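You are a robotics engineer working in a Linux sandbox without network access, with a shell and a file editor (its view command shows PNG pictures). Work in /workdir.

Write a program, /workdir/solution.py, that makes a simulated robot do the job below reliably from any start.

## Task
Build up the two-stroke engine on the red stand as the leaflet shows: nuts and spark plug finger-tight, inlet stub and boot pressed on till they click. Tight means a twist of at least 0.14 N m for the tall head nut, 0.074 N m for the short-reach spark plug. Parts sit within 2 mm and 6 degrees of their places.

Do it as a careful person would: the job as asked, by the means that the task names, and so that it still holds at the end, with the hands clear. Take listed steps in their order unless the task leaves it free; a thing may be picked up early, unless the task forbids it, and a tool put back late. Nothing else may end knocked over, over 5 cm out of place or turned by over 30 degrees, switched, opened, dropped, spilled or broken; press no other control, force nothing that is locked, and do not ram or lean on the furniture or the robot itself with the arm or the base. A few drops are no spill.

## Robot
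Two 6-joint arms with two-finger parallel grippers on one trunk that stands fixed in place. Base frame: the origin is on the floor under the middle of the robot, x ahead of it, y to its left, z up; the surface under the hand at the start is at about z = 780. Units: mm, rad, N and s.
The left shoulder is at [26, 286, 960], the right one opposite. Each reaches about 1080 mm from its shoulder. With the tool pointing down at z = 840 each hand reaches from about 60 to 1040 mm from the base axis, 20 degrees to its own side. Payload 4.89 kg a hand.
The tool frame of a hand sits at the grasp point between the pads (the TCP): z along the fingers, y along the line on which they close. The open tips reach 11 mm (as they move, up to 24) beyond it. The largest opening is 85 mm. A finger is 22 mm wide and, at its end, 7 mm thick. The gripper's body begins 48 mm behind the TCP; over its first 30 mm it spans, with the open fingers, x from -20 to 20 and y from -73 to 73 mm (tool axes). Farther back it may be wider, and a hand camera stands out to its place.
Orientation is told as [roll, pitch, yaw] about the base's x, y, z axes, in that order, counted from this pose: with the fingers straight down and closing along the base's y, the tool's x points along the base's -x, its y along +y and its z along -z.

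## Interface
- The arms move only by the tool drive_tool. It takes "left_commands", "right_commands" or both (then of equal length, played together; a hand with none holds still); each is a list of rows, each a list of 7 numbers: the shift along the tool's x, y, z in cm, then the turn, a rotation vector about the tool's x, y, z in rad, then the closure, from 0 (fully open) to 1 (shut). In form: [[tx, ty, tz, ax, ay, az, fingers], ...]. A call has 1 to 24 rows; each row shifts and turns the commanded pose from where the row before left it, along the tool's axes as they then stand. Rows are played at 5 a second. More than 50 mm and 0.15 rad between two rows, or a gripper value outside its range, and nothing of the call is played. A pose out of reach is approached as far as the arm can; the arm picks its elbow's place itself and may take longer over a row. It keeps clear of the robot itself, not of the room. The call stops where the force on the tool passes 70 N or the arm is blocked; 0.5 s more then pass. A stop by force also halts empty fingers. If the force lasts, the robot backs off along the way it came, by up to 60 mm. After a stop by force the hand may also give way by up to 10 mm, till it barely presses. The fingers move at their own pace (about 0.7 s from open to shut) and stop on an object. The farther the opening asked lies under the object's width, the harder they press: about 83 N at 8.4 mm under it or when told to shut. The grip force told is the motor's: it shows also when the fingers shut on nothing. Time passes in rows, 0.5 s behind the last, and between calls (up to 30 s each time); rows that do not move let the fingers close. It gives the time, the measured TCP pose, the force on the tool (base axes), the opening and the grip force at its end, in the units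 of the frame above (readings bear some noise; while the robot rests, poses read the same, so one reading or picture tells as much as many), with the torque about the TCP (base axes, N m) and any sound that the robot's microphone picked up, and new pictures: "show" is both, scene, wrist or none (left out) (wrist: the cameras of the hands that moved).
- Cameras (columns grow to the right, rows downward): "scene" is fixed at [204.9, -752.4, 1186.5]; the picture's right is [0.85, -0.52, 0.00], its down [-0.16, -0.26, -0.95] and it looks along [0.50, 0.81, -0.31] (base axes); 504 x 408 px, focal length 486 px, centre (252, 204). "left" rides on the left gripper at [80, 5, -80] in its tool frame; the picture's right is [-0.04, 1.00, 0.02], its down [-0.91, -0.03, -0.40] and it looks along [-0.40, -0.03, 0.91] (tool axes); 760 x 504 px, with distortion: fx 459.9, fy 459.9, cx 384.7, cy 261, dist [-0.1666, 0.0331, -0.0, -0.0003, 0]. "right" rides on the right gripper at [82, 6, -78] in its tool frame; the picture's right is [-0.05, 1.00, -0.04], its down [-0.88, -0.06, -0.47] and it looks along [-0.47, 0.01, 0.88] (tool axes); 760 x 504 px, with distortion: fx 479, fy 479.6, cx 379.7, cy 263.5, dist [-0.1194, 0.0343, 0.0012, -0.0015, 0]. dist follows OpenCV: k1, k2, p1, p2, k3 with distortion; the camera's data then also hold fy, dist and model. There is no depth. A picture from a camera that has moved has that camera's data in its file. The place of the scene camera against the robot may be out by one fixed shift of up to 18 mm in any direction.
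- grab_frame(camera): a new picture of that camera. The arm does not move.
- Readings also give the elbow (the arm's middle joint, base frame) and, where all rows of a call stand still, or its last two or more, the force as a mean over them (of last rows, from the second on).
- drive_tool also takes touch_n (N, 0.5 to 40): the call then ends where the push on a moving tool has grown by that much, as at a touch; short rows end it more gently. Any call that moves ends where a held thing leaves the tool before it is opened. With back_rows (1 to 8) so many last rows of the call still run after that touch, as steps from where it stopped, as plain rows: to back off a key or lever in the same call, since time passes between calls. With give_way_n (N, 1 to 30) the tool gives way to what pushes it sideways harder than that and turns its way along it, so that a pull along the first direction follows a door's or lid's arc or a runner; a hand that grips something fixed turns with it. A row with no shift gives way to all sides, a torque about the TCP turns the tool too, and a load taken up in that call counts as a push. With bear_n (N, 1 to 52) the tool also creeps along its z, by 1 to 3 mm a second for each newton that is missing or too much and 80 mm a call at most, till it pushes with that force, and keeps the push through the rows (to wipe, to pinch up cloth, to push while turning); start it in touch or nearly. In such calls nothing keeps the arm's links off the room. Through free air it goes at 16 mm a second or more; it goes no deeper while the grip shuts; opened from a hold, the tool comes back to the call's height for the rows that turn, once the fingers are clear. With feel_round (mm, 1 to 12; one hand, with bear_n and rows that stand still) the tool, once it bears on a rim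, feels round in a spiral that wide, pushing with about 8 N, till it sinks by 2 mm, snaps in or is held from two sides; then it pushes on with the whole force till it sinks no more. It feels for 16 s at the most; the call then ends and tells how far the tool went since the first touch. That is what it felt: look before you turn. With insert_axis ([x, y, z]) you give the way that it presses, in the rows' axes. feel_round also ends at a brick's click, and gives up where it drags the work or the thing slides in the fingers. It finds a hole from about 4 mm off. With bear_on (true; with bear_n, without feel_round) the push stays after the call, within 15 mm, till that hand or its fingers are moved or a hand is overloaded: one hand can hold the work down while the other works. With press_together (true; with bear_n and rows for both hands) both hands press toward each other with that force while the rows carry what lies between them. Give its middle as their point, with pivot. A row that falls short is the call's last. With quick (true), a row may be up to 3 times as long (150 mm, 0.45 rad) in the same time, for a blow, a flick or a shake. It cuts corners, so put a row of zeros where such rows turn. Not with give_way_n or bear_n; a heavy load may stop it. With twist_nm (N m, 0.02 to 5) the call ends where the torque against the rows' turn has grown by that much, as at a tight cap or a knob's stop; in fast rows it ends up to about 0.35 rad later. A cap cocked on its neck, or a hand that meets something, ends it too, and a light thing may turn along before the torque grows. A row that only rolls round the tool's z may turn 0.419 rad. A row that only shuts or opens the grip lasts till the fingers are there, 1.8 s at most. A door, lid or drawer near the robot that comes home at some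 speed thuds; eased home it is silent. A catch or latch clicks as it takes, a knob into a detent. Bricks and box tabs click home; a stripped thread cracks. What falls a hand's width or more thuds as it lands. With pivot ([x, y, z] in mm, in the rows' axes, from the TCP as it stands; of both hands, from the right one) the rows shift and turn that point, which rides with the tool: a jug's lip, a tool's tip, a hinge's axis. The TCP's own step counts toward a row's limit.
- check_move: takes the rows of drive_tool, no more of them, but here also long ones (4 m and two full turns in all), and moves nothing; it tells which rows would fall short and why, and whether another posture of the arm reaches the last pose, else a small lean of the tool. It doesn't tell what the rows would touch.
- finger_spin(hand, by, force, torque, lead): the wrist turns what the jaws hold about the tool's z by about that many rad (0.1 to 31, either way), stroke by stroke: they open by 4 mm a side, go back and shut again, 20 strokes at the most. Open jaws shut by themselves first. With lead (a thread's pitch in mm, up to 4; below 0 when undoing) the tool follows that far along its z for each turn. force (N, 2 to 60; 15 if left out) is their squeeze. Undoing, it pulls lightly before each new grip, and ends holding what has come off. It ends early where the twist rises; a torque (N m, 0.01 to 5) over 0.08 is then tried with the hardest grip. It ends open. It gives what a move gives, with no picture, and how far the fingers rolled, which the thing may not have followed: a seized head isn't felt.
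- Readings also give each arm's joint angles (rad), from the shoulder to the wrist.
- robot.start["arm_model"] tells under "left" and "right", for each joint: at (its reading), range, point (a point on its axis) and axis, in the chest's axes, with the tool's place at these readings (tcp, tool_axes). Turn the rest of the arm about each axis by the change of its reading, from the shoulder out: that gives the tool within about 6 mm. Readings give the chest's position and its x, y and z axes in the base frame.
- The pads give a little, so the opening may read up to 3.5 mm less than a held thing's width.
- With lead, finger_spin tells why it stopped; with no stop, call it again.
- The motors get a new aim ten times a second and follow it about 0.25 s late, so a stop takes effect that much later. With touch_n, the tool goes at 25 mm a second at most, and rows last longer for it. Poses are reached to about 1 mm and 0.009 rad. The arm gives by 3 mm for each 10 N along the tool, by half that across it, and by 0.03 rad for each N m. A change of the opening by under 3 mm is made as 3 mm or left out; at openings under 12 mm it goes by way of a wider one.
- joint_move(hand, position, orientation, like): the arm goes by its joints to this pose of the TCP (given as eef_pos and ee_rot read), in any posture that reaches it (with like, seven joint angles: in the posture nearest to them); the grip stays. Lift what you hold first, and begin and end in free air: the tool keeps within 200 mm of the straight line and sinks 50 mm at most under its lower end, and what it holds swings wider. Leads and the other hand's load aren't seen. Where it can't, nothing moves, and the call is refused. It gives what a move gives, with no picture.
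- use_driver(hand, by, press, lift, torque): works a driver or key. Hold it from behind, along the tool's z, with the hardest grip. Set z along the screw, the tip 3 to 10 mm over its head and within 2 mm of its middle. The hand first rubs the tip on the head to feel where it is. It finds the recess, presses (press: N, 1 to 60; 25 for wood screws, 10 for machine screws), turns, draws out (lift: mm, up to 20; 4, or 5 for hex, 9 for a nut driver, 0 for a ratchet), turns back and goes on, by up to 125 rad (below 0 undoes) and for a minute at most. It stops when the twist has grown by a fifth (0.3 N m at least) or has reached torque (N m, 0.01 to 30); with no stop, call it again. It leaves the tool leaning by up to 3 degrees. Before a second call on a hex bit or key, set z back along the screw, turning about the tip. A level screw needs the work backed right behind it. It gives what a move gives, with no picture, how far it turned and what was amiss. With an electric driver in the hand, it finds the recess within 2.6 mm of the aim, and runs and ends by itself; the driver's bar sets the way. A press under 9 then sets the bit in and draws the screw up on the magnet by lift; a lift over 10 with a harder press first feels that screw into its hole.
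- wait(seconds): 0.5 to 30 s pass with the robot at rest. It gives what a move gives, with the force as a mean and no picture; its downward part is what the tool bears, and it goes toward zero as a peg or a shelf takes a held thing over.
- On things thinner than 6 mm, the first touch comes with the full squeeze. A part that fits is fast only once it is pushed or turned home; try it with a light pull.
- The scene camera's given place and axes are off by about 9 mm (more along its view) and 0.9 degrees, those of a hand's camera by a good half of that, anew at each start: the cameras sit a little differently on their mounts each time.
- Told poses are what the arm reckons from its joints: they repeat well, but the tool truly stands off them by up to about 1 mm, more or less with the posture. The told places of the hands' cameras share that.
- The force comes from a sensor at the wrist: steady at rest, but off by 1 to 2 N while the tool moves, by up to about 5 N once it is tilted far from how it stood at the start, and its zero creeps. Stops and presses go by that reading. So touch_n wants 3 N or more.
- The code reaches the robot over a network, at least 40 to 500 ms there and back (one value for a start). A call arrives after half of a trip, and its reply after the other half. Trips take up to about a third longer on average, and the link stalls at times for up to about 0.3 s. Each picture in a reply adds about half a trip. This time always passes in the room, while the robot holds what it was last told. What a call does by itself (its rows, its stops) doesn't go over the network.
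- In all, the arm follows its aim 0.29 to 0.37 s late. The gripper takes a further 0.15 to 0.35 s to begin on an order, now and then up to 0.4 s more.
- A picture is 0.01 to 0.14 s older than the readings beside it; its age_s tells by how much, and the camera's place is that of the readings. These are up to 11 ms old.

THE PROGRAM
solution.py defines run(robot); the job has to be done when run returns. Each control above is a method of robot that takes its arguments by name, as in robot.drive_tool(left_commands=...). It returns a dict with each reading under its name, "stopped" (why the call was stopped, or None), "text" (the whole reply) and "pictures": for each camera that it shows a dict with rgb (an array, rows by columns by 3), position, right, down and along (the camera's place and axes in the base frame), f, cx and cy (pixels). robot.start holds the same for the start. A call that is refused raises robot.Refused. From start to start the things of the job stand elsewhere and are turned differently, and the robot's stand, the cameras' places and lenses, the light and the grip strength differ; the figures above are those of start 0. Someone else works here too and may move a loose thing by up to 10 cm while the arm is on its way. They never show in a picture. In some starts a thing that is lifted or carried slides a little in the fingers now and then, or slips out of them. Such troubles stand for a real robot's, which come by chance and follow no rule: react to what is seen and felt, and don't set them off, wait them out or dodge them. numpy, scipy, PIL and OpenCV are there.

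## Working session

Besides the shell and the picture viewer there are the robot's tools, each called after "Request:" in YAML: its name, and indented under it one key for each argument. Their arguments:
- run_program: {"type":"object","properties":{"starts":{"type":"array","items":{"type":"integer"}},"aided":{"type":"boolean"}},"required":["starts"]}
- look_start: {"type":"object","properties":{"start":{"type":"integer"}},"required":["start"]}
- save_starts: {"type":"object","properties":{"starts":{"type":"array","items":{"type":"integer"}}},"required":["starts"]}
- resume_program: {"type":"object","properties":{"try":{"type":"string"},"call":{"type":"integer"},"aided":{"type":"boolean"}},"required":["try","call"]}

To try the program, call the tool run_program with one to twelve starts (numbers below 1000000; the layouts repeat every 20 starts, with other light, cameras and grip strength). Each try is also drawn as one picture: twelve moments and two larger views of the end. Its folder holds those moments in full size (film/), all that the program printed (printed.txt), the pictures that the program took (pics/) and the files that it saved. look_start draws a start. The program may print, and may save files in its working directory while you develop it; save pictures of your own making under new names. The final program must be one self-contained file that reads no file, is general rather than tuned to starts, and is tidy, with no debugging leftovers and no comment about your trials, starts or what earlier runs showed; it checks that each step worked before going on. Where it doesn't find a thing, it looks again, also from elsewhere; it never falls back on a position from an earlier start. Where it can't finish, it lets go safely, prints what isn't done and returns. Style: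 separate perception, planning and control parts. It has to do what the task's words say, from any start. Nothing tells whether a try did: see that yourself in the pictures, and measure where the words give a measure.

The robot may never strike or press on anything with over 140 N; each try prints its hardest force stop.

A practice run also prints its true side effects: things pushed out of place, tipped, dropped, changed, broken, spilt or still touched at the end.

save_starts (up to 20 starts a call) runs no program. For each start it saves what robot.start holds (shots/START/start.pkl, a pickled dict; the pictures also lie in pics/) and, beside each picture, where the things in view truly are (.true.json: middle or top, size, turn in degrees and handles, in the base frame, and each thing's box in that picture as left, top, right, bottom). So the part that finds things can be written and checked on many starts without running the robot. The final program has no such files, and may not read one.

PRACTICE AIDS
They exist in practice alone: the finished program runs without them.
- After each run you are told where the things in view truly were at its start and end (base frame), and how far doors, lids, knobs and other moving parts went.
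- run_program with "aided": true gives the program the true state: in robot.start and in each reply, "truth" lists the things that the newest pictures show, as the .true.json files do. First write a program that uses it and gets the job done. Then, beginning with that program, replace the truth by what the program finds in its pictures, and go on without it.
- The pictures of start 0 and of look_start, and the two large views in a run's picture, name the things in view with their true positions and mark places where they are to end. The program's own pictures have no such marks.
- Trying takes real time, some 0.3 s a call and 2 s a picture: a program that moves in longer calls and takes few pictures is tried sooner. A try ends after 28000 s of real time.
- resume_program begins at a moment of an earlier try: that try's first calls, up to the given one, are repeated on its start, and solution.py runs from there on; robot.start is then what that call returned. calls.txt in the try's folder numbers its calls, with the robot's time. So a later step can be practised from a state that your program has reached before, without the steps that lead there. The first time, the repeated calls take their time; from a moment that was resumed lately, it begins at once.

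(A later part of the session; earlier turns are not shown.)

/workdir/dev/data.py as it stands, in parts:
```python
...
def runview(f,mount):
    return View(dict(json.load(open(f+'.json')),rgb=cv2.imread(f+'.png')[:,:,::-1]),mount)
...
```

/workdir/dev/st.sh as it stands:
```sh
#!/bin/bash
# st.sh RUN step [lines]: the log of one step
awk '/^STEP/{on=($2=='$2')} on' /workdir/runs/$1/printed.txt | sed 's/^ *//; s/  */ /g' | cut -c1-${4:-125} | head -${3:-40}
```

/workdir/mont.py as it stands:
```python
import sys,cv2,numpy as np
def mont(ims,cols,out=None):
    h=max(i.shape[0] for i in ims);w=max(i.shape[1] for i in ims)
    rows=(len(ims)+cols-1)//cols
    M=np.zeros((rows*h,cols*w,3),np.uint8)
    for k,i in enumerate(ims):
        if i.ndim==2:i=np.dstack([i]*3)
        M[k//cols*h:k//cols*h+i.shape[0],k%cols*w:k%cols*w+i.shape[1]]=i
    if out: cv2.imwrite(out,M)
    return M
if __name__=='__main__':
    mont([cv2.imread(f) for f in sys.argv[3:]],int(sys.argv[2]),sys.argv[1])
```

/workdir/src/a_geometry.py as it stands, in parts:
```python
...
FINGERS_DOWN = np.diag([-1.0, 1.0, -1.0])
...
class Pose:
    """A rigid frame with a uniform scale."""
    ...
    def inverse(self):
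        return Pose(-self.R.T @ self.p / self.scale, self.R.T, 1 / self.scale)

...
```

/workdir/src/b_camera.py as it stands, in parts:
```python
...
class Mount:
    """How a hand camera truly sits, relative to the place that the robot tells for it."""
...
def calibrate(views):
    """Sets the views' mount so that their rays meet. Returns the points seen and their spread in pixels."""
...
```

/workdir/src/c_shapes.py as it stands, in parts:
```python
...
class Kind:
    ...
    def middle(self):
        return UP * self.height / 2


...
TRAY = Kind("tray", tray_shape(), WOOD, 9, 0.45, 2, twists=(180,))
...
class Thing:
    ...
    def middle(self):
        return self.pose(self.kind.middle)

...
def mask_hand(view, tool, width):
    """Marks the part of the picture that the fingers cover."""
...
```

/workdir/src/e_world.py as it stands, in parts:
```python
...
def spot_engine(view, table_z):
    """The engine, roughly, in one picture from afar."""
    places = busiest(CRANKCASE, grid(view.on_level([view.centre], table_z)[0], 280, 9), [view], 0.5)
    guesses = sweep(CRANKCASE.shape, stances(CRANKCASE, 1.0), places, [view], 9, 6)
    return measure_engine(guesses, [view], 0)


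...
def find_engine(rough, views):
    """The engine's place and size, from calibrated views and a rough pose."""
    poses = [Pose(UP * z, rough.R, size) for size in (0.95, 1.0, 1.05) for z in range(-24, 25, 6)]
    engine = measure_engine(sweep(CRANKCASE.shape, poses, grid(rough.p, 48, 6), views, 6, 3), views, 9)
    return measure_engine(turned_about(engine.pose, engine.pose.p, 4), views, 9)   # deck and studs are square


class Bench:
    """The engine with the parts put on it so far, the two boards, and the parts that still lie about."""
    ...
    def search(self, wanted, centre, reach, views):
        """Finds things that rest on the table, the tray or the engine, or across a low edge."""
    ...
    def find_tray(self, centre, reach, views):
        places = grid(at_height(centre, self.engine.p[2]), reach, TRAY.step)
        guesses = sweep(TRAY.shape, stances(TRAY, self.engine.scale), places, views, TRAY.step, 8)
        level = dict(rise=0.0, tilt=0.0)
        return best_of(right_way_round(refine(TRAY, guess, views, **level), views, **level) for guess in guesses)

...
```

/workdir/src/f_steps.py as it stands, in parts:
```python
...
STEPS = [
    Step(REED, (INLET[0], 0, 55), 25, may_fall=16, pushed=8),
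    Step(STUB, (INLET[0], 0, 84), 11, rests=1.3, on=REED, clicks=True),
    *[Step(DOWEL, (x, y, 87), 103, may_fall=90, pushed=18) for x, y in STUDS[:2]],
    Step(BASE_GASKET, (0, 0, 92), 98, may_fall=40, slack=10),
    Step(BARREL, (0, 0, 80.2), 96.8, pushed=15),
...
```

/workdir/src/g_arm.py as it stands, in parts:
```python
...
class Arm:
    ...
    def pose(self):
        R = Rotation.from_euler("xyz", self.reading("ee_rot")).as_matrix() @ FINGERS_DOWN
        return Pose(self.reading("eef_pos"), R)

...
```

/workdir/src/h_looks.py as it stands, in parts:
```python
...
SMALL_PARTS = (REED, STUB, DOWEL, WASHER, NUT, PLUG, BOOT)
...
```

```bash
cd /workdir/dev && cat > t40.py <<'EOF'
from data import *
import resource
def mem(t): print(t,'%.0f MB'%(resource.getrusage(resource.RUSAGE_SELF).ru_maxrss/1024),'%.0f s'%time.process_time(),flush=True)
d='/workdir/runs/035_start216/pics/'
M=Mount()
v0=runview(d+'000_right',M)
tool0=Pose(v0.pose.p-FINGERS_DOWN@np.array([80,0,-78.]),FINGERS_DOWN); cam=tool0.inverse()@v0.pose
V=[]
for f in sorted(glob.glob(d+'0*_right.png'))[1:]:
    v=runview(f[:-4],M); mask_hand(v,v.pose@cam.inverse(),85); V.append(v)
mem('load')
r=spot_engine(V[0],780); mem('spot')
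calibrate(V[:6]); mem('cal')
b=Bench(find_engine(r.pose,V[1:6]).pose); mem('eng')
tray=b.find_tray(b.engine.p+(-40,-260,0),150,V[6:7]); print(tray.score,tray.pose.p); mem('tray')
calibrate(V); mem('cal')
b.engine=find_engine(b.engine,V[1:6]).pose; b.boards[TRAY]=tray
b.boards[TRAY]=b.find_tray(tray.pose.p,72,V[7:]); print(b.boards[TRAY].score,b.boards[TRAY].pose.p); mem('tray')
for k,n in Counter(s.kind for s in STEPS if s.kind in SMALL_PARTS).items():
    F=b.search({k:n},tray.pose.p,210,V[7:]); mem((k.name,[(round(t.score,2),t.middle.round()) for t in F]))
EOF
timeout 550 python3 t40.py
```

```text
load 119 MB 1 s
spot 163 MB 4 s
cal 227 MB 5 s
eng 245 MB 7 s
0.7511676997834801 [ 669.21 -237.48  782.6 ]
tray 260 MB 8 s
cal 315 MB 11 s
0.704722954555526 [ 669.38 -237.46  782.39]
tray 315 MB 15 s
('reed block', [(0.58, array([ 633., -161.,  814.]))]) 315 MB 22 s
('inlet stub', [(0.77, array([ 730., -294.,  808.]))]) 329 MB 26 s
('dowel', [(0.78, array([ 690., -125.,  799.])), (0.67, array([ 763., -191.,  799.]))]) 375 MB 34 s
('washer', [(0.88, array([ 568., -243.,  802.])), (0.87, array([ 569., -288.,  802.])), (0.82, array([ 567., -198.,  802.])), (0.81, array([ 565., -153.,  802.]))]) 375 MB 40 s
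('nut', [(0.52, array([ 683., -323.,  799.])), (0.52, array([ 560., -336.,  799.])), (0.52, array([ 706., -132.,  799.])), (0.5, array([ 788., -322.,  799.]))]) 375 MB 48 s
('spark plug', [(0.52, array([ 747., -337.,  802.]))]) 375 MB 55 s
('boot', [(0.79, array([ 664., -238.,  802.]))]) 375 MB 59 s
```

```bash
cd /workdir && dev/st.sh 035_start207 2 60 190; dev/st.sh 035_start210 2 60 190; for r in 203 204 205 209 211 214 215 217 218; do grep -h "^STEP 0\|^END" runs/035_start$r/printed.txt | tr '\n' ' '; echo; done
```

```text
STEP 2 dowel t 246 call 105 real 864
plan seat [ 567. -120. 800.] 0.5/0.0 a0.50 h10.5 p2.5 s4 open 8.0 fall 0.0
again #34 0.78 [-0.26 -0.24 0. ] 0 deg
255 to4 d[ 0.1 0.3 -10.8] F[ 0.6 0.4 -1.4] Tz-0.02 w17.2/0 
hand #35 0.74 [-0.36 0.02 0.2 ] [-0. -0. 0.] w9.5/25
hand #36 0.72 [ 0.16 -0.07 -0.09] [ 0. -0. -0.] w9.5/25
follow 0.76 [-0.4 0.04 0. ] -0.04
269 to4.5 d[-0.1 0. -9.6] F[ 1.2 0.3 -0.2] Tz-0.08 w9.5/25 
274 to4.5 d[ 0. 0.2 -91.6] F[1.4 0.3 0.7] Tz-0.08 w9.5/25 STOP 
275 be18 d[ 0. 0.2 -1.1] F[-2.4 -1.7 16.7] Tz-0.08 w9.5/25 
lower aim [ 0.41 -0.24] left 1.4 meets 100.7 fall 0.0
follow 0.79 [ 0.15 -0.23 0. ] 0.01
seat #38 0.71 [-0.32 0.25 2.79] y-0.1 t0.1
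299 to5 d[ -1.5 0. -89.4] F[ 3.2 0.9 -5. ] Tz-0.06 w5.6/16 STOP 
300 be18 d[ 1.4 0.2 -6.7] F[-1.7 -1.3 18.6] Tz-0.08 w9.5/19 
307 heard: thud
follow 0.76 [-0.08 0.19 0. ] 0.02
seat #40 0.22 [ 0.31 -0.13 89.32] y-0.5 t0.1
search do37
plan seat [ 634. -215. 800.] 0.5/0.0 a0.50 h10.5 p2.5 s4 open 8.0 fall 0.0
again #45 0.74 [-0.44 -0.16 0. ] 0 deg
340 to4 d[ -0.8 0.7 -10.3] F[ 1.2 0.6 -0.7] Tz-0.06 w18.0/0 
hand #46 0.67 [-0.66 -0.14 0.35] [-0. 0. 0.] w9.5/21
hand #47 0.67 [ 0.34 0.33 -0.18] [ 0. -0. -0.] w9.5/21
follow 0.79 [-0.11 0.16 0. ] -0.00
351 to4.5 d[ 0. 0. -8.4] F[ 1.1 1. -0.5] Tz-0.11 w9.5/21 
354 to4.5 d[ 0.1 0.4 -63.1] F[ 1.4 0.1 -1. ] Tz-0.13 w9.5/22 STOP 
356 be8 d[ -0.3 -0.3 -17.8] F[ 4. -1.2 0.2] Tz-0.12 w9.5/21 
358 to4.5 d[ 0.3 0.1 -11.2] F[ 1.9 -0.1 0.7] Tz-0.07 w9.5/22 STOP 
359 be18 d[-0.4 0.3 -2.9] F[ 1.4 -4.5 15.2] Tz-0.13 w9.5/22 
lower aim [0.02 0.03] left -0.2 meets 100.7 fall 0.0
follow 0.78 [ 0.22 -0.04 0. ] -0.02
seat #49 0.71 [-0.31 -0.16 1.31] y1.1 t0.1
dowel: on
STEP 2 dowel t 432 call 153 real 1061
plan seat [ 466. -303. 794.] 0.5/0.0 a0.50 h10.5 p2.5 s4 open 8.0 fall 0.0
again #51 0.76 [0.38 0.16 0. ] 0 deg
449 to4 d[ -0.7 -0.6 -11.5] F[-2. 1.4 -2.4] Tz-0.07 w18.4/0 
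hand #52 0.79 [ 0.37 -0.1 -0.2 ] [ 0. -0. -0.] w10.5/25
hand #53 0.74 [-0.4 0.08 0.22] [-0. 0. 0.] w10.5/26
follow 0.75 [-0.09 -0.11 -0. ] -0.02
468 to4.5 d[-0.3 -0.6 -9.1] F[ 0.6 -1.3 -2.5] Tz0.01 w10.5/26 
474 to4.5 d[ 0.3 -0.2 -99.1] F[-0.2 0.3 -0.7] Tz0.00 w10.5/26 STOP 
476 be8 d[-0.1 0. -0.1] F[ 0.3 -2.2 8. ] Tz-0.01 w10.5/26 
482 be8,fe3.5 d[ 0. -1.3 -0.4] F[-0.8 -1.3 -1.2] Tz-0.03 w10.5/26 it sank and bears again, or is held from two sides; the commanded pose 
485 be25 d[-0.3 1.2 -2.9] F[-3.6 -3.7 23.4] Tz0.00 w10.5/26 
486 to4.5 d[0. 0.1 0. ] F[-3.6 -4. 25.2] Tz-0.01 w10.5/26 
488 be18 d[ 0. -0.1 0. ] F[-2.6 -2.6 17.5] Tz-0.03 w10.5/26 
lower aim [0.29 0.66] left -0.1 meets 108.7 fall 0.0
follow 0.76 [-0.14 -0.23 0. ] 0.15
seat #55 0.74 [-0.11 -0.06 2.26] y0.6 t0.0
517 to5 d[ -1.1 0.7 -97.4] F[-3.8 1.3 -0.8] Tz-0.04 w8.1/2 STOP 
520 be18 d[ 0.4 -0.2 -6.8] F[-3.9 0. 11.8] Tz-0.14 w10.5/20 
528 heard: thud, thud, thud, thud
follow 0.76 [ 0.21 -0.09 0. ] -0.06
seat #57 0.12 [-0.06 0.08 89.18] y-0.0 t0.1
search do29
plan seat [ 606. -180. 794.] 0.8/0.4 a0.50 h10.5 p2.5 s4 open 8.0 fall 0.0
again #62 0.78 [0.02 0.28 0. ] 0 deg
574 to4 d[ 0.3 0.4 -12.7] F[-1.2 1. 0.2] Tz-0.12 w18.1/0 
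hand #63 0.73 [-0.78 -0.02 0.43] [0. 0. 0.] w10.5/29
hand #64 0.72 [-0.51 -0.08 0.28] [-0. 0. 0.] w10.5/29
follow 0.76 [-0.1 -0.06 -0. ] -0.03
595 to4.5 d[ 0. -0.9 -7.6] F[ 0.6 -0.9 -2.5] Tz0.00 w10.5/29 
599 to4.5 d[ -0.2 0.2 -52. ] F[ 0.3 -1.6 -2.8] Tz0.00 w10.5/29 STOP 
601 be8 d[ 0.3 0. -21.1] F[-0.7 -2.9 -1.5] Tz-0.05 w10.5/29 
604 to4.5 d[ 0.1 0.1 -25.7] F[ 0.1 -1. -1.5] Tz0.01 w10.5/29 STOP 
606 be8 d[ 0.2 0.1 -4.1] F[-2.2 -5.9 8.1] Tz-0.02 w10.5/29 
607 to4.5 d[0. 0. 0.] F[-2.3 -6. 9.9] Tz-0.03 w10.5/29 
609 be18 d[-0.1 0. -0.1] F[-3.7 -7.9 18.9] Tz0.00 w10.5/29 
lower aim [0.53 0.43] left 0.0 meets 108.7 fall 0.0
follow 0.74 [-0.04 -0.11 0. ] 0.05
seat #66 0.71 [-0.13 -0.03 0.48] y1.0 t0.1
dowel: on
STEP 0 reed block t 176 call 48 real 749 END real 5034 step 17  
STEP 0 reed block t 170 call 54 real 770 END real 5554 step 17  
STEP 0 reed block t 131 call 46 real 703 END real 6297 step 17  
STEP 0 reed block t 166 call 54 real 743 END real 4718 step 17  
STEP 0 reed block t 133 call 46 real 708 END real 5313 step 17  
STEP 0 reed block t 167 call 50 real 762 END real 5711 step 17  
STEP 0 reed block t 171 call 54 real 761 END real 5744 step 17  
STEP 0 reed block t 150 call 48 real 761 END real 5592 step 17  
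STEP 0 reed block t 162 call 54 real 762 END real 4300 step 17  
```

```bash
cd /workdir; for d in runs/026_* runs/033_* runs/035_*; do awk -v d=${d#runs/} '/^STEP/{s=$2} (s==2||s==3)&&/ be18 /{match($0,/d\[[^]]*\]/); b=substr($0,RSTART,RLENGTH); match($0,/F\[[^]]*\]/); F=substr($0,RSTART,RLENGTH); match($0,/w[0-9.]*\/[0-9]*/); w=substr($0,RSTART,RLENGTH)} (s==2||s==3)&&/lower aim/{match($0,/left [-0-9.]*/); l=substr($0,RSTART,RLENGTH)} (s==2||s==3)&&/seat #/{match($0,/\[[^]]*\]/); print d,s,b,F,w,l,$3,substr($0,RSTART,RLENGTH); l="-"; b="-"}' $d/printed.txt; done | tr -s ' ' | sed 's/_start/ /' | awk '{print}' | cut -c1-110
```

```text
026 101 2 d[ 0.1 0. -0.4] F[ 0.1 -5.3 16.7] w9.2/52 left 0.6 0.73 [-0.17 -0.09 1.27]
026 101 3 d[ 0.1 0. -1.1] F[-4.9 -0.5 18.7] w9.2/53 left 0.5 0.72 [-0.15 0.21 0.46]
026 107 2 d[-0.2 0.1 -0.3] F[ 0.3 -5.7 17.1] w9.6/48 left 0.2 0.75 [ 0.03 -0.3 0.75]
026 107 3 d[-0.2 -0.1 -2.2] F[-4.3 2.5 17.9] w9.6/38 left 0.1 0.75 [0.27 0.29 0.63]
026 113 2 d[ 0.1 -0.1 0. ] F[-2.3 -2. 18.9] w9.4/53 left 0.9 0.76 [-0.26 -0.13 0.88]
026 113 3 d[-0.1 0. 0.1] F[-3.6 -1.1 18.1] w9.4/53 left 0.8 0.75 [0.12 0.2 1.56]
026 114 2 d[-0.3 -0.1 -1.1] F[-0.3 -6.8 17.6] w9.5/71 left 0.5 0.67 [-0.19 -0.14 0.92]
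026 114 3 d[ 0. -0.2 -1.7] F[-4.3 1.6 17.3] w9.2/71 left 0.2 0.74 [ 0.17 -0.19 0.65]
026 115 2 d[-0.2 0.2 -0.7] F[-4.5 -3.2 17.8] w9.5/72 left 1.0 0.73 [-0.25 -0.16 1.03]
026 116 2 0.20 [ 1.11 -0.22 102.53]
026 116 2 d[ 0.1 0.2 -2.9] F[-1.9 -2.7 15.2] w9.9/46 left 0.0 0.72 [-0.06 0.17 0.62]
026 116 3 d[ 0.2 -0.3 -0.3] F[-7.5 -4.3 18. ] w9.9/50 left 2.0 0.74 [-0.08 0.34 1.75]
026 116 3 d[-0.1 -0.7 -3.3] F[-5. -1.3 16.7] w9.9/26 - 0.75 [-0.2 0.23 1.95]
026 117 2 d[-0.2 0.1 -2.1] F[-1.9 -1.4 18.1] w10.0/29 left 0.8 0.70 [-0.01 0.3 0.81]
026 117 3 d[ 0.2 0.3 -0.9] F[-2. 0.3 19. ] w10.0/30 left 0.8 0.75 [0.27 0.22 0.76]
026 118 2 d[-0.2 0. -0.1] F[-2.3 -3.5 17.3] w9.9/43 left 0.5 0.74 [-0.11 -0.11 1.09]
026 119 2 d[-0.3 -0.1 -1.4] F[ 0. -0.7 17.1] w9.6/61 left 1.2 0.74 [-0.03 -0.1 1.58]
026 119 3 - F[ 0. -0.7 17.1] w9.6/61 left 16.6 0.74 [-0.07 -0.46 3.66]
026 119 3 d[ 2.3 0.4 -5. ] F[12.8 2.9 15.6] w7.5/0 - 0.74 [ 0.08 -0.31 2.66]
033 140 2 d[ 0. -0.1 0. ] F[-2.1 -5.6 16.9] w9.2/66 left 1.1 0.72 [-0.15 0.06 1.94]
033 140 2 d[ 0. -0.1 -29.8] F[ 0.1 -2.4 -0.6] w6.0/0 - 0.70 [-0.05 -0.01 1.82]
033 140 3 - F[ 0.1 -2.4 -0.6] w6.0/0 - 0.21 [ 0. 0.07 89.24]
033 140 3 - F[ 0.1 -2.4 -0.6] w6.0/0 - 0.22 [ 0.03 0.15 89.33]
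033 140 3 - F[ 0.1 -2.4 -0.6] w6.0/0 - 0.23 [ 0.1 0.06 89.55]
033 140 3 - F[ 0.1 -2.4 -0.6] w6.0/0 left 80.4 0.21 [ 0.14 0.21 89.22]
033 140 3 - F[ 0.1 -2.4 -0.6] w6.0/0 left 32.9 0.76 [0.15 0.23 0.95]
033 141 2 d[-0.2 0.1 -0.1] F[-0.3 -4.1 17.2] w9.1/44 left 1.2 0.67 [-0.15 -0.22 1.07]
033 141 3 d[ 0.3 0.1 -2.7] F[-2.7 -2.5 17.8] w9.1/44 left 0.2 0.74 [ 0.02 -0.01 0.82]
033 142 2 d[ 0.1 0.3 -1.8] F[-2.5 -3.3 17.9] w10.4/57 left 1.1 0.72 [-0.07 0.08 1.07]
033 142 3 d[ 0.3 -0.4 -1.4] F[-1.6 -0.5 17.4] w10.4/47 left 0.0 0.72 [-0.2 0.19 0. ]
033 143 2 d[ 0. -0.2 -2.8] F[-2.8 -5.2 16.8] w9.3/75 left 0.2 0.72 [-0.25 -0.18 0.35]
033 143 3 - F[-2.8 -5.2 16.8] w9.3/75 - 0.20 [0.32 0.03 4.82]
033 143 3 - F[-2.8 -5.2 16.8] w9.3/75 - 0.21 [ 0.12 0.18 89.13]
033 143 3 - F[-2.8 -5.2 16.8] w9.3/75 - 0.21 [ 0.19 -0.02 5.2 ]
033 143 3 - F[-2.8 -5.2 16.8] w9.3/75 - 0.19 [0.17 0.13 4.76]
033 144 2 0.16 [ 0.24 0.23 31.81]
033 144 2 d[ 0. -0.1 0. ] F[-2.7 -2.2 18.3] w10.4/42 left 1.4 0.74 [0.06 0.22 1.48]
033 144 3 d[ 0. 0. -0.1] F[-2.7 0.3 19.2] w10.4/39 left 0.9 0.76 [0.12 0.02 0.56]
033 145 2 d[0.1 0. 0. ] F[-4. -1.5 19. ] w9.3/96 left 0.9 0.72 [-0.3 -0.17 0.61]
033 145 3 d[0. 0. 0.] F[-2. -1.6 16.5] w9.3/96 left 1.2 0.74 [-0.19 0.09 0.98]
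033 146 2 0.21 [-0.19 0.1 75.37]
033 146 2 d[-0.7 0.8 -1.3] F[-5. -3.8 18.4] w0.0/45 left -3.1 0.23 [-0.12 0.04 75.73]
033 146 2 d[ 0. 0. -0.1] F[-1.9 -4.5 17.9] w9.2/55 left 0.5 0.68 [ 0.01 -0.21 1.04]
033 146 3 - F[-1.9 -4.5 17.9] w9.2/55 left 8.2 0.75 [-0.02 -0.12 2.27]
033 146 3 d[ 0.3 -0.9 -3.9] F[-0.6 -6.7 14.8] w6.5/1 - 0.77 [-0.03 -0.13 2.57]
033 148 2 0.19 [0.39 0.02 6.2 ]
033 148 2 d[ 0.1 0.3 -1.9] F[ 0.4 -4.9 18.1] w10.4/72 left 0.6 0.75 [ 0.14 -0.2 1.28]
033 148 3 - F[ 0.4 -4.9 18.1] w10.4/72 - 0.20 [ 0.06 -0.18 5.53]
033 150 2 d[ 0. 0.3 -1.1] F[ 1.1 -2.9 15.9] w10.4/32 left 0.3 0.69 [-0.18 -0.23 0.12]
033 150 3 - F[ 1.1 -2.9 15.9] w10.4/32 - 0.19 [-0.08 0.02 89.31]
033 150 3 - F[ 1.1 -2.9 15.9] w10.4/32 left 21.7 0.76 [0.07 0.1 2.05]
033 150 3 d[ 0.6 -1. -5.3] F[ 2.6 -6. 15.3] w8.0/1 - 0.75 [0.05 0.06 2.27]
033 151 2 0.17 [-0.04 -0.1 89.29]
033 151 2 d[-0.3 0.1 -0.2] F[-2. 1. 18.2] w9.5/72 left 1.5 0.75 [-0.13 -0.28 1.66]
033 151 3 - F[-2. 1. 18.2] w9.5/72 - 0.20 [ 0.06 0.08 89.33]
033 151 3 d[ 0.2 0.1 -1.2] F[-3.9 -2.7 16.8] w9.5/72 left 0.1 0.75 [0.17 0.3 0.41]
033 155 2 0.16 [-0.04 0.14 88.77]
033 155 2 d[ 0. -0.1 0. ] F[-3. -4.2 17.4] w9.6/29 left 0.9 0.68 [-0.14 0.25 0.91]
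033 155 3 - F[-3. -4.2 17.4] w9.6/29 - 0.21 [-0.12 0.1 89.02]
033 155 3 - F[-3. -4.2 17.4] w9.6/29 left 26.0 0.64 [ 0.01 -0.4 0.68]
033 158 2 d[-0.2 -0.1 -1.3] F[-1.9 -7.2 16.7] w10.0/61 left 1.3 0.71 [-0.26 -0.04 1.48]
033 158 3 - F[-1.9 -7.2 16.7] w10.0/61 - 0.19 [ 0.02 0.07 89.24]
033 158 3 - F[-1.9 -7.2 16.7] w10.0/61 left 27.3 0.74 [-0.16 0.01 2.94]
033 158 3 d[-0.1 -0.1 -2.8] F[-5. -1.6 15.8] w9.2/18 - 0.71 [-0.24 0.11 1.37]
035 203 2 d[ 0.1 -0.2 -1.6] F[-5.8 -2.4 17.6] w9.2/47 left 1.2 0.72 [-0.05 0.16 0.29]
035 203 3 d[ 0.1 0. -2.1] F[-5.8 0.5 18.4] w9.2/46 left 0.7 0.71 [0.13 0.18 1.06]
035 204 2 d[-0.3 0.1 -0.1] F[-3.8 -3.4 18.9] w10.5/37 left 1.2 0.73 [-0.07 0.14 0.81]
035 204 3 d[ 0.3 0.2 -0.8] F[-2.6 -2.1 16.9] w10.5/43 left 0.0 0.73 [0.18 0.15 0.17]
035 205 2 d[-0.2 0.1 -0.1] F[-3.7 -3.3 17.9] w9.2/78 left 1.9 0.75 [ 0.07 -0.37 1.98]
035 205 2 d[-0.9 -0.2 -5.6] F[-1.8 -2.3 15.6] w9.2/22 - 0.72 [ 0.28 -0.37 -0.13]
035 205 3 d[ 0.1 -0.1 -0.5] F[-8.1 -2.6 16.7] w9.2/78 left 1.6 0.74 [-0.01 0.28 1.44]
035 207 2 d[ 0. 0.2 -1.1] F[-2.4 -1.7 16.7] w9.5/25 left 1.4 0.71 [-0.32 0.25 2.79]
035 207 2 d[ 1.4 0.2 -6.7] F[-1.7 -1.3 18.6] w9.5/19 - 0.22 [ 0.31 -0.13 89.32]
035 207 2 d[-0.4 0.3 -2.9] F[ 1.4 -4.5 15.2] w9.5/22 left -0.2 0.71 [-0.31 -0.16 1.31]
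035 209 2 d[ 0.1 -0.1 0. ] F[-1.8 -2.5 18.2] w9.6/56 left 0.6 0.72 [-0.11 -0.12 0.64]
035 209 3 d[ 0.2 0. -0.7] F[-6.3 -2.9 17.4] w9.6/53 left 2.0 0.73 [0.25 0.34 2.25]
035 209 3 d[ 0.4 -0.2 -1.8] F[-4.5 -5.4 18. ] w8.8/19 - 0.74 [0.1 0.35 2.58]
035 210 2 d[ 0. -0.1 0. ] F[-2.6 -2.6 17.5] w10.5/26 left -0.1 0.74 [-0.11 -0.06 2.26]
035 210 2 d[ 0.4 -0.2 -6.8] F[-3.9 0. 11.8] w10.5/20 - 0.12 [-0.06 0.08 89.18]
035 210 2 d[-0.1 0. -0.1] F[-3.7 -7.9 18.9] w10.5/29 left 0.0 0.71 [-0.13 -0.03 0.48]
035 211 2 d[0.1 0. 0. ] F[-4.4 -1.1 19.1] w9.6/87 left 1.2 0.74 [-0.28 0.03 1.61]
035 211 3 d[-0.1 0.1 0. ] F[-3.1 -0.9 16.8] w9.6/87 left 1.5 0.75 [-0.19 0.19 1.84]
035 211 3 d[ -0.2 0.2 -26.4] F[-0.9 1.3 0.4] w6.0/0 - 0.75 [-0.12 0.33 1.55]
035 214 2 d[-0.1 0. 0. ] F[ 0.1 -1.1 19.4] w9.5/59 left 0.8 0.74 [-0.07 0.3 0.85]
035 214 3 d[ 0.2 -0.4 -0.8] F[-5.1 -2.3 18.5] w9.5/60 left 1.3 0.75 [-0.1 0.04 1.65]
035 215 2 d[-0.2 0.1 -0.1] F[-2.7 -3.1 18.6] w9.7/43 left 0.5 0.71 [ 0.06 -0.33 0.31]
035 215 3 d[ 0. -0.1 -0.1] F[-3.1 -0.2 18. ] w9.7/42 left 0.3 0.73 [ 0.33 -0.02 0.44]
035 217 2 d[-0.2 0. 0. ] F[-1.7 -1.5 17.2] w10.0/62 left 1.1 0.69 [-0.16 0.25 0.38]
035 217 3 d[-0.1 -0.1 0. ] F[ 0. 1.7 18.7] w10.0/58 left 0.9 0.64 [ 0.4 -0.18 0.65]
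035 218 2 d[-0.3 0. -0.1] F[ 0.1 -4.9 18.2] w10.0/44 left 1.8 0.76 [ 0.11 -0.31 2.57]
035 218 2 d[ 0. 0.5 -0.8] F[-2.8 -2.4 17.4] w7.8/2 - 0.76 [ 0.04 -0.27 2.68]
035 218 3 d[ 0.1 -0.1 -2. ] F[-3.4 -1.8 17.7] w10.0/43 left 0.5 0.73 [-0.08 -0.45 1.81]
035 218 3 d[ 0.4 -0.2 -0.6] F[-4.5 -1.7 18.5] w7.0/1 - 0.75 [-0.02 -0.47 1.47]
```

```bash
cd /workdir && cat src/f_steps.py && sed -n 1,110p src/b_camera.py
```

```text
# =====================================================================================
# Planning: the leaflet's steps, and how to take each part to its seat
# =====================================================================================

@dataclass(eq=False)
class Step:
    """One part to be put on. Heights are those of the part's foot over its seat."""
    kind: Kind
    seat: tuple                 # in the engine's frame
    meets: float                # height at which it meets the stud, spigot or hole that guides it
    rests: float = 0.0          # height at which it stays till it is pressed or turned home
    may_fall: float = 0.0       # how far it may slide down by itself, where the fingers can't follow
    slack: float = 3.0          # height at which it may seem to stand when it has been pressed down again
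    pushed: float = 0.0         # force with which it is pushed onto its seat before the fingers let go
    on: Kind = CRANKCASE        # the part that centres it
    pitch: float = 0.0          # of its thread
    torque: float = 0.0         # N m; well over the least that counts as tight
    clicks: bool = False


STEPS = [
    Step(REED, (INLET[0], 0, 55), 25, may_fall=16, pushed=8),
    Step(STUB, (INLET[0], 0, 84), 11, rests=1.3, on=REED, clicks=True),
    *[Step(DOWEL, (x, y, 87), 103, may_fall=90, pushed=18) for x, y in STUDS[:2]],
    Step(BASE_GASKET, (0, 0, 92), 98, may_fall=40, slack=10),
    Step(BARREL, (0, 0, 80.2), 96.8, pushed=15),
    Step(HEAD_GASKET, (0, 0, 159.2), 30.8, may_fall=12),
    Step(HEAD, (0, 0, 160.4), 29.6),
    *[Step(WASHER, (x, y, 178.4), 11.6, may_fall=9.0) for x, y in STUDS],
    *[Step(NUT, (x, y, 180), 10, rests=5.4, pitch=1.0, torque=0.26) for x, y in STUDS],
    Step(PLUG, (0, 0, 161.3), 10.3, rests=7.4, on=HEAD, pitch=1.25, torque=0.16),
    Step(BOOT, (0, 0, 197.4), 24.9, rests=1.5, on=PLUG, clicks=True),
]


@dataclass(frozen=True)
class Grip:
    """A way to hold a part, told by a spot on its axis (or in its wall) that comes between the pads."""
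    width: float
    angle: float                # between the fingers and the axis; the camera is on the low side if above 0
    height: float               # of the spot over the part's foot
    past: float                 # how far the tips go past the spot
    aside: float                # how far the spot lies toward the camera
    cost: float
    sides: int = 24             # from how many sides round the axis it can be taken
    wall: float = 0.0           # the spot's distance from the axis
    endwise: bool = False       # whether the pads press on the part's two ends
    phase: float = 0.0          # where round the axis the first of its sides is
    scraping: bool = False      # whether the tips' corners scrape a flat thing off the ground; that is a weak hold


def grips(width, angles, heights, pasts, asides=(0,), cost=0.0, wall=0.0, **rest):
    """Every mix of these choices, with the camera on either side. Later choices cost more."""
    found = []
    for choice in product(*map(enumerate, (angles, heights, pasts, asides))):
        ranks, (angle, height, past, aside) = zip(*choice)
        for sign in (1, -1):
            extra = 0.5 * sum(ranks) + 0.3 * (sign * angle < 0)
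            found.append(Grip(width, sign * angle, height, past, sign * aside, cost + extra, wall=sign * wall, **rest))


ACROSS = np.pi / 2
SCRAPES = [Grip(15, angle, 3.7, 3.3, -8, cost, scraping=True) for angle, cost in ((-1.2, 10.0), (-1.0, 14.0))]
GASKET_GRIPS = (grips(76, [0], [0], [3.2], sides=4) + grips(76, [0.25, 0.45], [0], [4], cost=1.5, sides=4)
                + grips(76, [0], [0], [3.2, 2], [0, 10, 20], 4.0, sides=4) + [replace(grip, width=76, sides=4) for grip in SCRAPES])
GRIPS = {
    REED: grips(21.7, [0], [33], [2.5]) + grips(21.7, [0.6, 1.0], [35], [3.5], [7], 1.0)
    + grips(46, [0, 0.6, 0.9, 1.25, 2.3], [27], [4], [0, 7], 1.5, sides=2)
    + grips(40, [0, 0.6, 0.9, 1.25, 2.3], [27], [4], [0, 7], 1.5, sides=2, phase=ACROSS),
    STUB: grips(30.6, [0], [17, 24], [5], [0, 6]) + grips(30.6, [0.5, 0.85, 1.1], [22], [4], cost=1.0)
    + grips(30.6, [ACROSS, 2.3], [16], [4], cost=2.0) + grips(32, [ACROSS], [16], [0], cost=2.0, endwise=True),
    DOWEL: grips(9.9, [0.5], [10.5, 11.5], [2.5], [4, 7]) + grips(9.9, [0], [9, 12], [3], [0, 7], 1.0)
    + grips(9.9, [1.25, ACROSS, 1.0, 0.7], [9], [1.5], cost=1.0) + grips(14, [ACROSS], [7], [1], [0, 7], 2.0, endwise=True),
    BASE_GASKET: GASKET_GRIPS,
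    BARREL: grips(24.4, [0], [59], [4], sides=4, wall=29.8) + grips(24.4, [0.3, 0.45], [66], [4], cost=1.5, sides=4, wall=29.8),
    HEAD_GASKET: GASKET_GRIPS,
    HEAD: grips(22.9, [0], [17], [4], sides=2, wall=30.8) + grips(22.9, [0.3, 0.45], [19], [4], cost=1.5, sides=2, wall=30.8),
    WASHER: grips(15, [0], [0], [2], [0, 4, 7]) + SCRAPES,
    NUT: grips(14, [0, 0.5], [14], [5, 2], [0, 7]) + grips(14, [1.25, 1.07], [10, 13, 15.5], [1.5])
    + grips(14, [ACROSS], [10], [1.5], [0, 8, -8, 13, -13], 1.0) + grips(14, [2.07, 2.3], [7], [1], cost=1.5)
    + grips(14, [0.7, 2.45], [10], [1], cost=3.5) + grips(20, [ACROSS], [10], [1, -2.5], [0, 7], 1.5, endwise=True),
    PLUG: grips(12.4, [0], [46], [6]) + grips(12.4, [1.07, 0.85, 1.25], [42, 47], [4, 1.5])
    + grips(12.4, [ACROSS], [40], [2], [0, 8], 1.5) + grips(23, [ACROSS], [22], [3], [0, 7, -7], 2.0)
    + grips(61, [ACROSS], [30.5], [3], [0, 7], 3.0, endwise=True),
    BOOT: grips(19, [0], [38], [6]) + grips(19, [1.07, 0.85, 1.25], [33, 37], [4, 1.5])
    + grips(20.6, [ACROSS, 2.07, 2.3], [20, 10, 32], [3], cost=1.5) + grips(44, [ACROSS], [22], [2], [0, 7], 2.0, endwise=True),
}
SQUEEZE = {STUB: 4.5, BOOT: 5, HEAD_GASKET: 3, BARREL: 4.5, HEAD: 4.5, REED: 7, DOWEL: 8, WASHER: 7, NUT: 8, PLUG: 8}
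PRESSES = {                     # how the fingertips bear on a part's top to press it down
    REED: grips(12, [0], [40], [0]),
    STUB: grips(20, [0], [32], [0]),
    DOWEL: grips(7.2, [0.5, 0.7], [14], [0], [0, -4]),
    BASE_GASKET: grips(52, [0, 0.3], [1.2], [0], sides=4),
    BARREL: grips(44, [0, 0.3], [79], [0], sides=4),
    HEAD_GASKET: grips(46, [0, 0.3], [1.2], [0], sides=4),
    HEAD: grips(46, [0, 0.3], [23.6], [0], sides=4),
    WASHER: grips(7.5, [0], [1.6], [0]),
    BOOT: grips(0, [0], [44], [0]),
}
CRAMP = {7: 0.0, 4: 0.3, 2.5: 0.8, 1.5: 2.0, 0.5: 5.0, 0: 9.0, -1.5: 20.0}   # cost of having so many mm to spare


@dataclass
class Grasp:
    grip: Grip
    held: Pose                  # the part in the tool's frame
    cost: float
    opening: float = OPEN

    @property
    def width(self):
        return self.grip.width * self.held.scale

    def tool_at(self, part):
        tool = part @ self.held.inverse()
        return Pose(tool.p, tool.R)


@dataclass
class Placing:
    part: Pose
    fall: float                 # how far over that pose the fingers have to let go
    cost: float


@dataclass
class Transfer:
    cost: float = np.inf
    thing: Thing = None
    grasp: Grasp = None
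    placing: Placing = None
    to_seat: bool = True


def cheapest(options, default=None):
    return min(options, key=lambda option: option.cost, default=default)


def by_cost(options):
    return sorted(options, key=lambda option: option.cost)


def grasps(thing, choices):
    """The ways to put these grips on the thing from above with the fingers closing about level, the best first."""
    pose, found = thing.pose, []
    for grip in choices:
        first = heading(pose.R[2]) if grip.sides > 4 else grip.phase
        for k in range(grip.sides):
            R = tool_axes(first + 2 * np.pi * k / grip.sides, grip.angle) @ turn_z(ACROSS * grip.endwise)
            _, closing, down = (pose.R @ R)[2]
            if abs(closing) < 0.36 and down < (-0.3 if grip.scraping else -0.6):
                spot = (UP * grip.height + grip.wall * R[:, 1]) * pose.scale
                tool = Pose(spot - R @ [grip.aside, 0, tip_reach(grip.width * pose.scale) - grip.past], R)
                cost = grip.cost + 12 * abs(closing) + 3 * (1 + down) * grip.endwise
                found.append(Grasp(grip, replace(tool.inverse(), scale=pose.scale), cost))
    return by_cost(found)


def with_room(grasp, thing, linkage, relief, gaps=(8, 4)):
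    """The grasp with the opening that fits where the thing lies, and what that costs; None if there is no room."""
    tool, found = grasp.tool_at(thing.pose), []
    if linkage.reaches(tool) and linkage.reaches(tool.shifted(UP * 40)):
        shut = arm_points(linkage, tool, grasp.width)
        for gap, extra in zip(gaps, (0.0, 0.8)):
            opening = min(grasp.width + gap, OPEN)
            points = arm_points(linkage, tool, opening)
            for margin, cramp in CRAMP.items():
                if relief.rise(points, margin) < 0.6 and relief.rise(shut, min(margin, 0)) < 0.6:
                    found.append(replace(grasp, opening=opening, cost=grasp.cost + extra + cramp + linkage.strain(tool)))
                    break
    return cheapest(found)


def placings(grasp, poses, may_fall, linkage, relief):
    """Those of the poses to which the part can be taken when it is held so."""
    for pose in poses:
        tool = grasp.tool_at(pose)
        above = tool.shifted(UP * (relief.heights(pose.p[None], 40)[0] + 15 - pose.p[2]))
        if linkage.reaches(tool) and linkage.reaches(above):
            points = arm_points(linkage, tool, min(grasp.width + 7, OPEN))
            least = max(0.0, relief.rise(arm_points(linkage, tool, grasp.width)))
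            strain = linkage.strain(above) + 10 * max(0.0, tool.axis[2] + 0.4)
            for margin in (7, 4, 2.5, 1.5):
                fall = max(least, relief.rise(points, margin))
                if fall <= may_fall + 0.6:
                    yield Placing(pose, fall, CRAMP[margin] + 0.12 * fall + strain)


def following(tool, before, after):
    """The tool's pose for a thing that turns out to lie otherwise."""
    R = rolled_like(before.kind, after.pose, before.pose).R @ before.pose.R.T
    return Pose(after.middle + R @ (tool.p - before.middle), R @ tool.R)


def turned_about(pose, middle, count):
    """The pose, turned in so many even steps about the upright through a point."""
    turns = [turn_z(2 * np.pi * k / count) for k in range(count)]
    return [Pose(middle - R @ middle, R) @ pose for R in turns]


def bracing(bench, linkage, point, way, busy):
    """A pose in which shut fingers hold the tray down against a push at a point, clear of the `busy` places."""
    tray, busy = bench.boards[TRAY].pose, KDTree(busy)
    relief = bench.relief(tray.p, 1.0)
    spots = tray(grid(UP * BOARD_Z, 96, 6))
    spots = spots[(relief.heights(spots, 13) < spots[:, 2] + 0.5) & (norm(spots - point) > 130)]
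    for spot in sorted(spots, key=lambda spot: norm(np.cross(spot - point, way)) + 0.3 * norm(spot - point)):
        patch = Thing(TRAY, Pose(spot))
        for grasp in grasps(patch, grips(0, [0.3, 0.55], [5.5], [0], sides=12)):
            tool = grasp.tool_at(patch.pose)
            points = arm_points(linkage, tool, 0)
            if linkage.reaches(tool) and relief.rise(points, 2.5) < 0.6:
                if all(np.isinf(busy.query(points + UP * z, distance_upper_bound=30)[0]).all() for z in (0, 60, 120)):
                    return tool


class Planner:
    """Chooses, for one step and one arm, which thing to take, how, and where to."""

    def __init__(self, bench, step, linkage, failed=()):
        self.bench, self.step, self.linkage, self.failed = bench, step, linkage, failed
        seat = bench.seat(step).shifted(UP * step.rests * bench.engine.scale)
        self.seats = turned_about(seat, seat.p, step.kind.folds or 24)
        self.relief = bench.relief(seat.p, 0.5)
        self._placings = {}

    def grasps(self, thing):
        """The ways to take the thing; those like one that has failed in this step count as worse."""
        def penalty(grasp):
            return sum((grip == grasp.grip) + (grasp.tool_at(thing.pose).R[:, 1] @ tool.R[:, 1]) ** 8 for grip, tool in self.failed)

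        return by_cost(replace(grasp, cost=grasp.cost + penalty(grasp)) for grasp in grasps(thing, GRIPS[thing.kind]))

    def pressing(self):
        """How to put the fingertips on the seated part; None if there is no room for that."""
        part = Thing(self.step.kind, self.bench.seat(self.step).shifted(UP * 2))
        options = (with_room(grasp, part, self.linkage, self.relief, (0,)) for grasp in grasps(part, PRESSES[part.kind]))
        return cheapest(filter(None, options))

    def placing(self, grasp):
        return cheapest(placings(grasp, self.seats, self.step.may_fall * self.bench.engine.scale, self.linkage, self.relief))

    def direct(self, thing, relief):
        """The best way to take the thing straight to its seat."""
        best = Transfer()
        for grasp in self.grasps(thing):
            key = (grasp.grip, tuple(grasp.held.R[0].round(2)) if thing.kind.folds else None)
            if grasp.cost >= best.cost:
                break
            if key not in self._placings:
                self._placings[key] = not grasp.grip.scraping and self.placing(grasp)
            placing = self._placings[key]
            grasp = placing and grasp.cost + placing.cost < best.cost and with_room(grasp, thing, self.linkage, relief)
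            if grasp and grasp.cost + placing.cost < best.cost:
                best = Transfer(grasp.cost + placing.cost, thing, grasp)
        return replace(best, placing=self.placing(best.grasp)) if best.grasp else best

    def detour(self, thing):
        """The best way to move the thing to a free spot, from which it is easier to take."""
        kind, relief = thing.kind, self.bench.relief(thing.middle, 0.5, thing)
        options = by_cost(filter(None, (with_room(grasp, thing, self.linkage, relief) for grasp in self.grasps(thing))))
        tilt = min(np.radians(kind.tilts), key=lambda tilt: abs(tilt - min(thing.pose.tilt, ACROSS)))
        moves, spots = [], self.bench.free_perches(thing) if kind in PERCHES else self.bench.free_spots(thing, 3)
        relief = self.bench.relief(spots[0][0], 0.5, thing) if spots else None
        for grasp, (spot, crowding) in product(options[:3], spots):
            side = grasp.held.R[2] if grasp.grip.angle else -thing.pose.R[2]
            rest = resting(kind, turn_y(tilt) @ turn_z(-heading(side)), thing.pose.scale).shifted(spot)
            ways = [cheapest(placings(grasp, [pose], 1.5, self.linkage, relief)) for pose in turned_about(rest, spot, 8)]
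            moves += [Transfer(2.0 + grasp.cost + crowding + way.cost, thing, grasp, way, False) for way in ways if way]
        moves = by_cost(moves)[:16]
        if kind is self.step.kind:
            for move in moves:
                move.cost += self.direct(Thing(kind, move.placing.part), relief).cost
        return cheapest([Transfer(), *moves])

    def choose(self):
        things = self.bench.of_kind(self.step.kind)
        best = cheapest([self.direct(thing, self.bench.relief(thing.middle, 0.5, thing)) for thing in things], Transfer())
        for thing in things:
            if best.cost > 5 and thing.kind not in (BARREL, HEAD):
                best = cheapest([best, self.detour(thing)])
        for thing, other in product(things, self.bench.loose):
            if best.cost > 7 and 0 < norm(other.middle - thing.middle) < 70 and len(other.kind.tilts) > 1:
                best = cheapest([best, self.clearing(thing, other)])
        return best

    def clearing(self, thing, other):
        """Moves another thing out of the way of the one that is wanted."""
        freed = self.direct(thing, self.bench.relief(thing.middle, 0.5, thing, other))
        if freed.cost > 4.5:
            return Transfer()
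        detour = self.detour(other)
        return replace(detour, cost=detour.cost + freed.cost)


# =====================================================================================
# Perception: cameras
# =====================================================================================

class Mount:
    """How a hand camera truly sits, relative to the place that the robot tells for it."""

    def __init__(self):
        self.error = Pose(np.zeros(3))


class View:
    """One picture with its camera model."""

    def __init__(self, picture, mount):
        self.rgb = np.ascontiguousarray(picture["rgb"], np.uint8)
        self.mount = mount
        axes = np.array([picture["right"], picture["down"], picture["along"]], float).T
        self.told = Pose(np.array(picture["position"], float), Rotation.from_matrix(axes).as_matrix())
        self.focal = np.array([picture["f"], picture.get("fy", picture["f"])], float)
        self.centre = np.array([picture["cx"], picture["cy"]], float)
        self.dist = np.array(picture.get("dist", np.zeros(5)), float)
        self.free = np.ones(self.rgb.shape[:2], np.uint8)
        self._grains = {}

    @property
    def pose(self):
        return self.told @ self.mount.error

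    @cached_property
    def tones(self):
        """Brightness and two colour contrasts, relative to the brightness round about."""
        r, g, b = np.moveaxis(cv2.GaussianBlur(self.rgb.astype(np.float32), (0, 0), 0.7), 2, 0)
        grey = (r + g + b) / 3
        return np.dstack([grey, r - g, (r + g) / 2 - b]) / (cv2.blur(grey, (41, 41)) + 20)[..., None]

    @cached_property
    def edges(self):
        """Thin edges, as the cosine and sine of twice their normal's angle, times how clear they are."""
        dx, dy = (cv2.Sobel(self.tones, cv2.CV_32F, *order, scale=0.125) for order in ((1, 0), (0, 1)))
        doubled = np.sum((dx + 1j * dy) ** 2, 2)
        power, angle = np.abs(doubled), np.angle(doubled) / 2
        pixels = np.dstack(np.meshgrid(np.arange(dx.shape[1]), np.arange(dx.shape[0])))
        normal = np.dstack([np.cos(angle), np.sin(angle)])
        crest = (power >= sample(power, pixels + normal)) & (power > sample(power, pixels - normal))
        doubled *= crest * self.free / (power + 0.05 ** 2)
        return np.dstack([doubled.real, doubled.imag])

    def grain(self, blur):
        """The edges, smeared over so many pixels."""
        if blur not in self._grains:
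            smeared = cv2.GaussianBlur(self.edges, (0, 0), blur) * (2.5 * blur)
            self._grains = {blur: smeared / np.maximum(norm(smeared), 1)[..., None]}
        return self._grains[blur]

    def project(self, points):
        pose = self.pose
        q = (np.asarray(points, float) - pose.p) @ pose.R
        depth = np.maximum(q[..., 2], 1.0)
        x, y = q[..., 0] / depth, q[..., 1] / depth
        k1, k2, p1, p2, k3 = self.dist
        r2 = np.minimum(x * x + y * y, 2.0)
        radial = 1 + r2 * (k1 + r2 * (k2 + r2 * k3))
        u = x * radial + 2 * p1 * x * y + p2 * (r2 + 2 * x * x)
        v = y * radial + p1 * (r2 + 2 * y * y) + 2 * p2 * x * y
        return np.stack([u, v], -1) * self.focal + self.centre

    def camera_rays(self, pixels):
        seen = (np.asarray(pixels, float).reshape(-1, 1, 2) - self.centre) / self.focal
        flat = cv2.undistortPointsIter(seen, np.eye(3), self.dist, None, None, (cv2.TERM_CRITERIA_COUNT, 30, 0))
        return unit(np.c_[flat[:, 0], np.ones(len(flat))])

    def on_level(self, pixels, z):
        """Where the rays through these pixels meet the level plane at height z."""
        pose = self.pose
        rays = self.camera_rays(pixels) @ pose.R.T
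        return pose.p + rays * ((z - pose.p[2]) / rays[:, 2:])

    def sees(self, pixels):
        """Which pixels lie inside the picture and are not covered by the hand."""
        return sample(self.free, pixels, cv2.INTER_NEAREST, cv2.BORDER_CONSTANT) > 0


def sample(image, pixels, how=cv2.INTER_LINEAR, border=cv2.BORDER_REPLICATE):
    count = pixels.size // 2
    padded = np.zeros((count // 256 + 1, 256, 2), np.float32)
    padded.reshape(-1, 2)[:count] = pixels.reshape(-1, 2)
    values = cv2.remap(image, padded, None, how, borderMode=border)
    return values.reshape(-1, *image.shape[2:])[:count].reshape(pixels.shape[:-1] + image.shape[2:])


def feature_tracks(views):
    """Points seen in several views, as arrays of (track number, view number, ray in the camera)."""
    sift = cv2.SIFT_create(1500, contrastThreshold=0.012)
    rays, descriptors = [], []
    for view in views:
        grey = cv2.cvtColor(view.rgb, cv2.COLOR_RGB2GRAY)
        keys, described = sift.detectAndCompute(grey, cv2.erode(view.free, np.ones((15, 15))))
        small = [i for i, key in enumerate(keys) if key.size < 14]
        rays.append(view.camera_rays(np.array([keys[i].pt for i in small]) - 0.25))
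        descriptors.append(described[small])
    first = np.cumsum([0] + [len(r) for r in rays])
    links = []
    for a in range(len(views)):
        for b in range(a):
            matches = cv2.BFMatcher().knnMatch(descriptors[a], descriptors[b], k=2)
            pairs = np.array([(m.queryIdx, m.trainIdx) for m, n in matches if m.distance < 0.75 * n.distance], int)
            pairs = pairs.reshape(-1, 2)
            one, two = views[a].pose, views[b].pose
            across = unit(np.cross(rays[a][pairs[:, 0]] @ one.R.T, rays[b][pairs[:, 1]] @ two.R.T))
```

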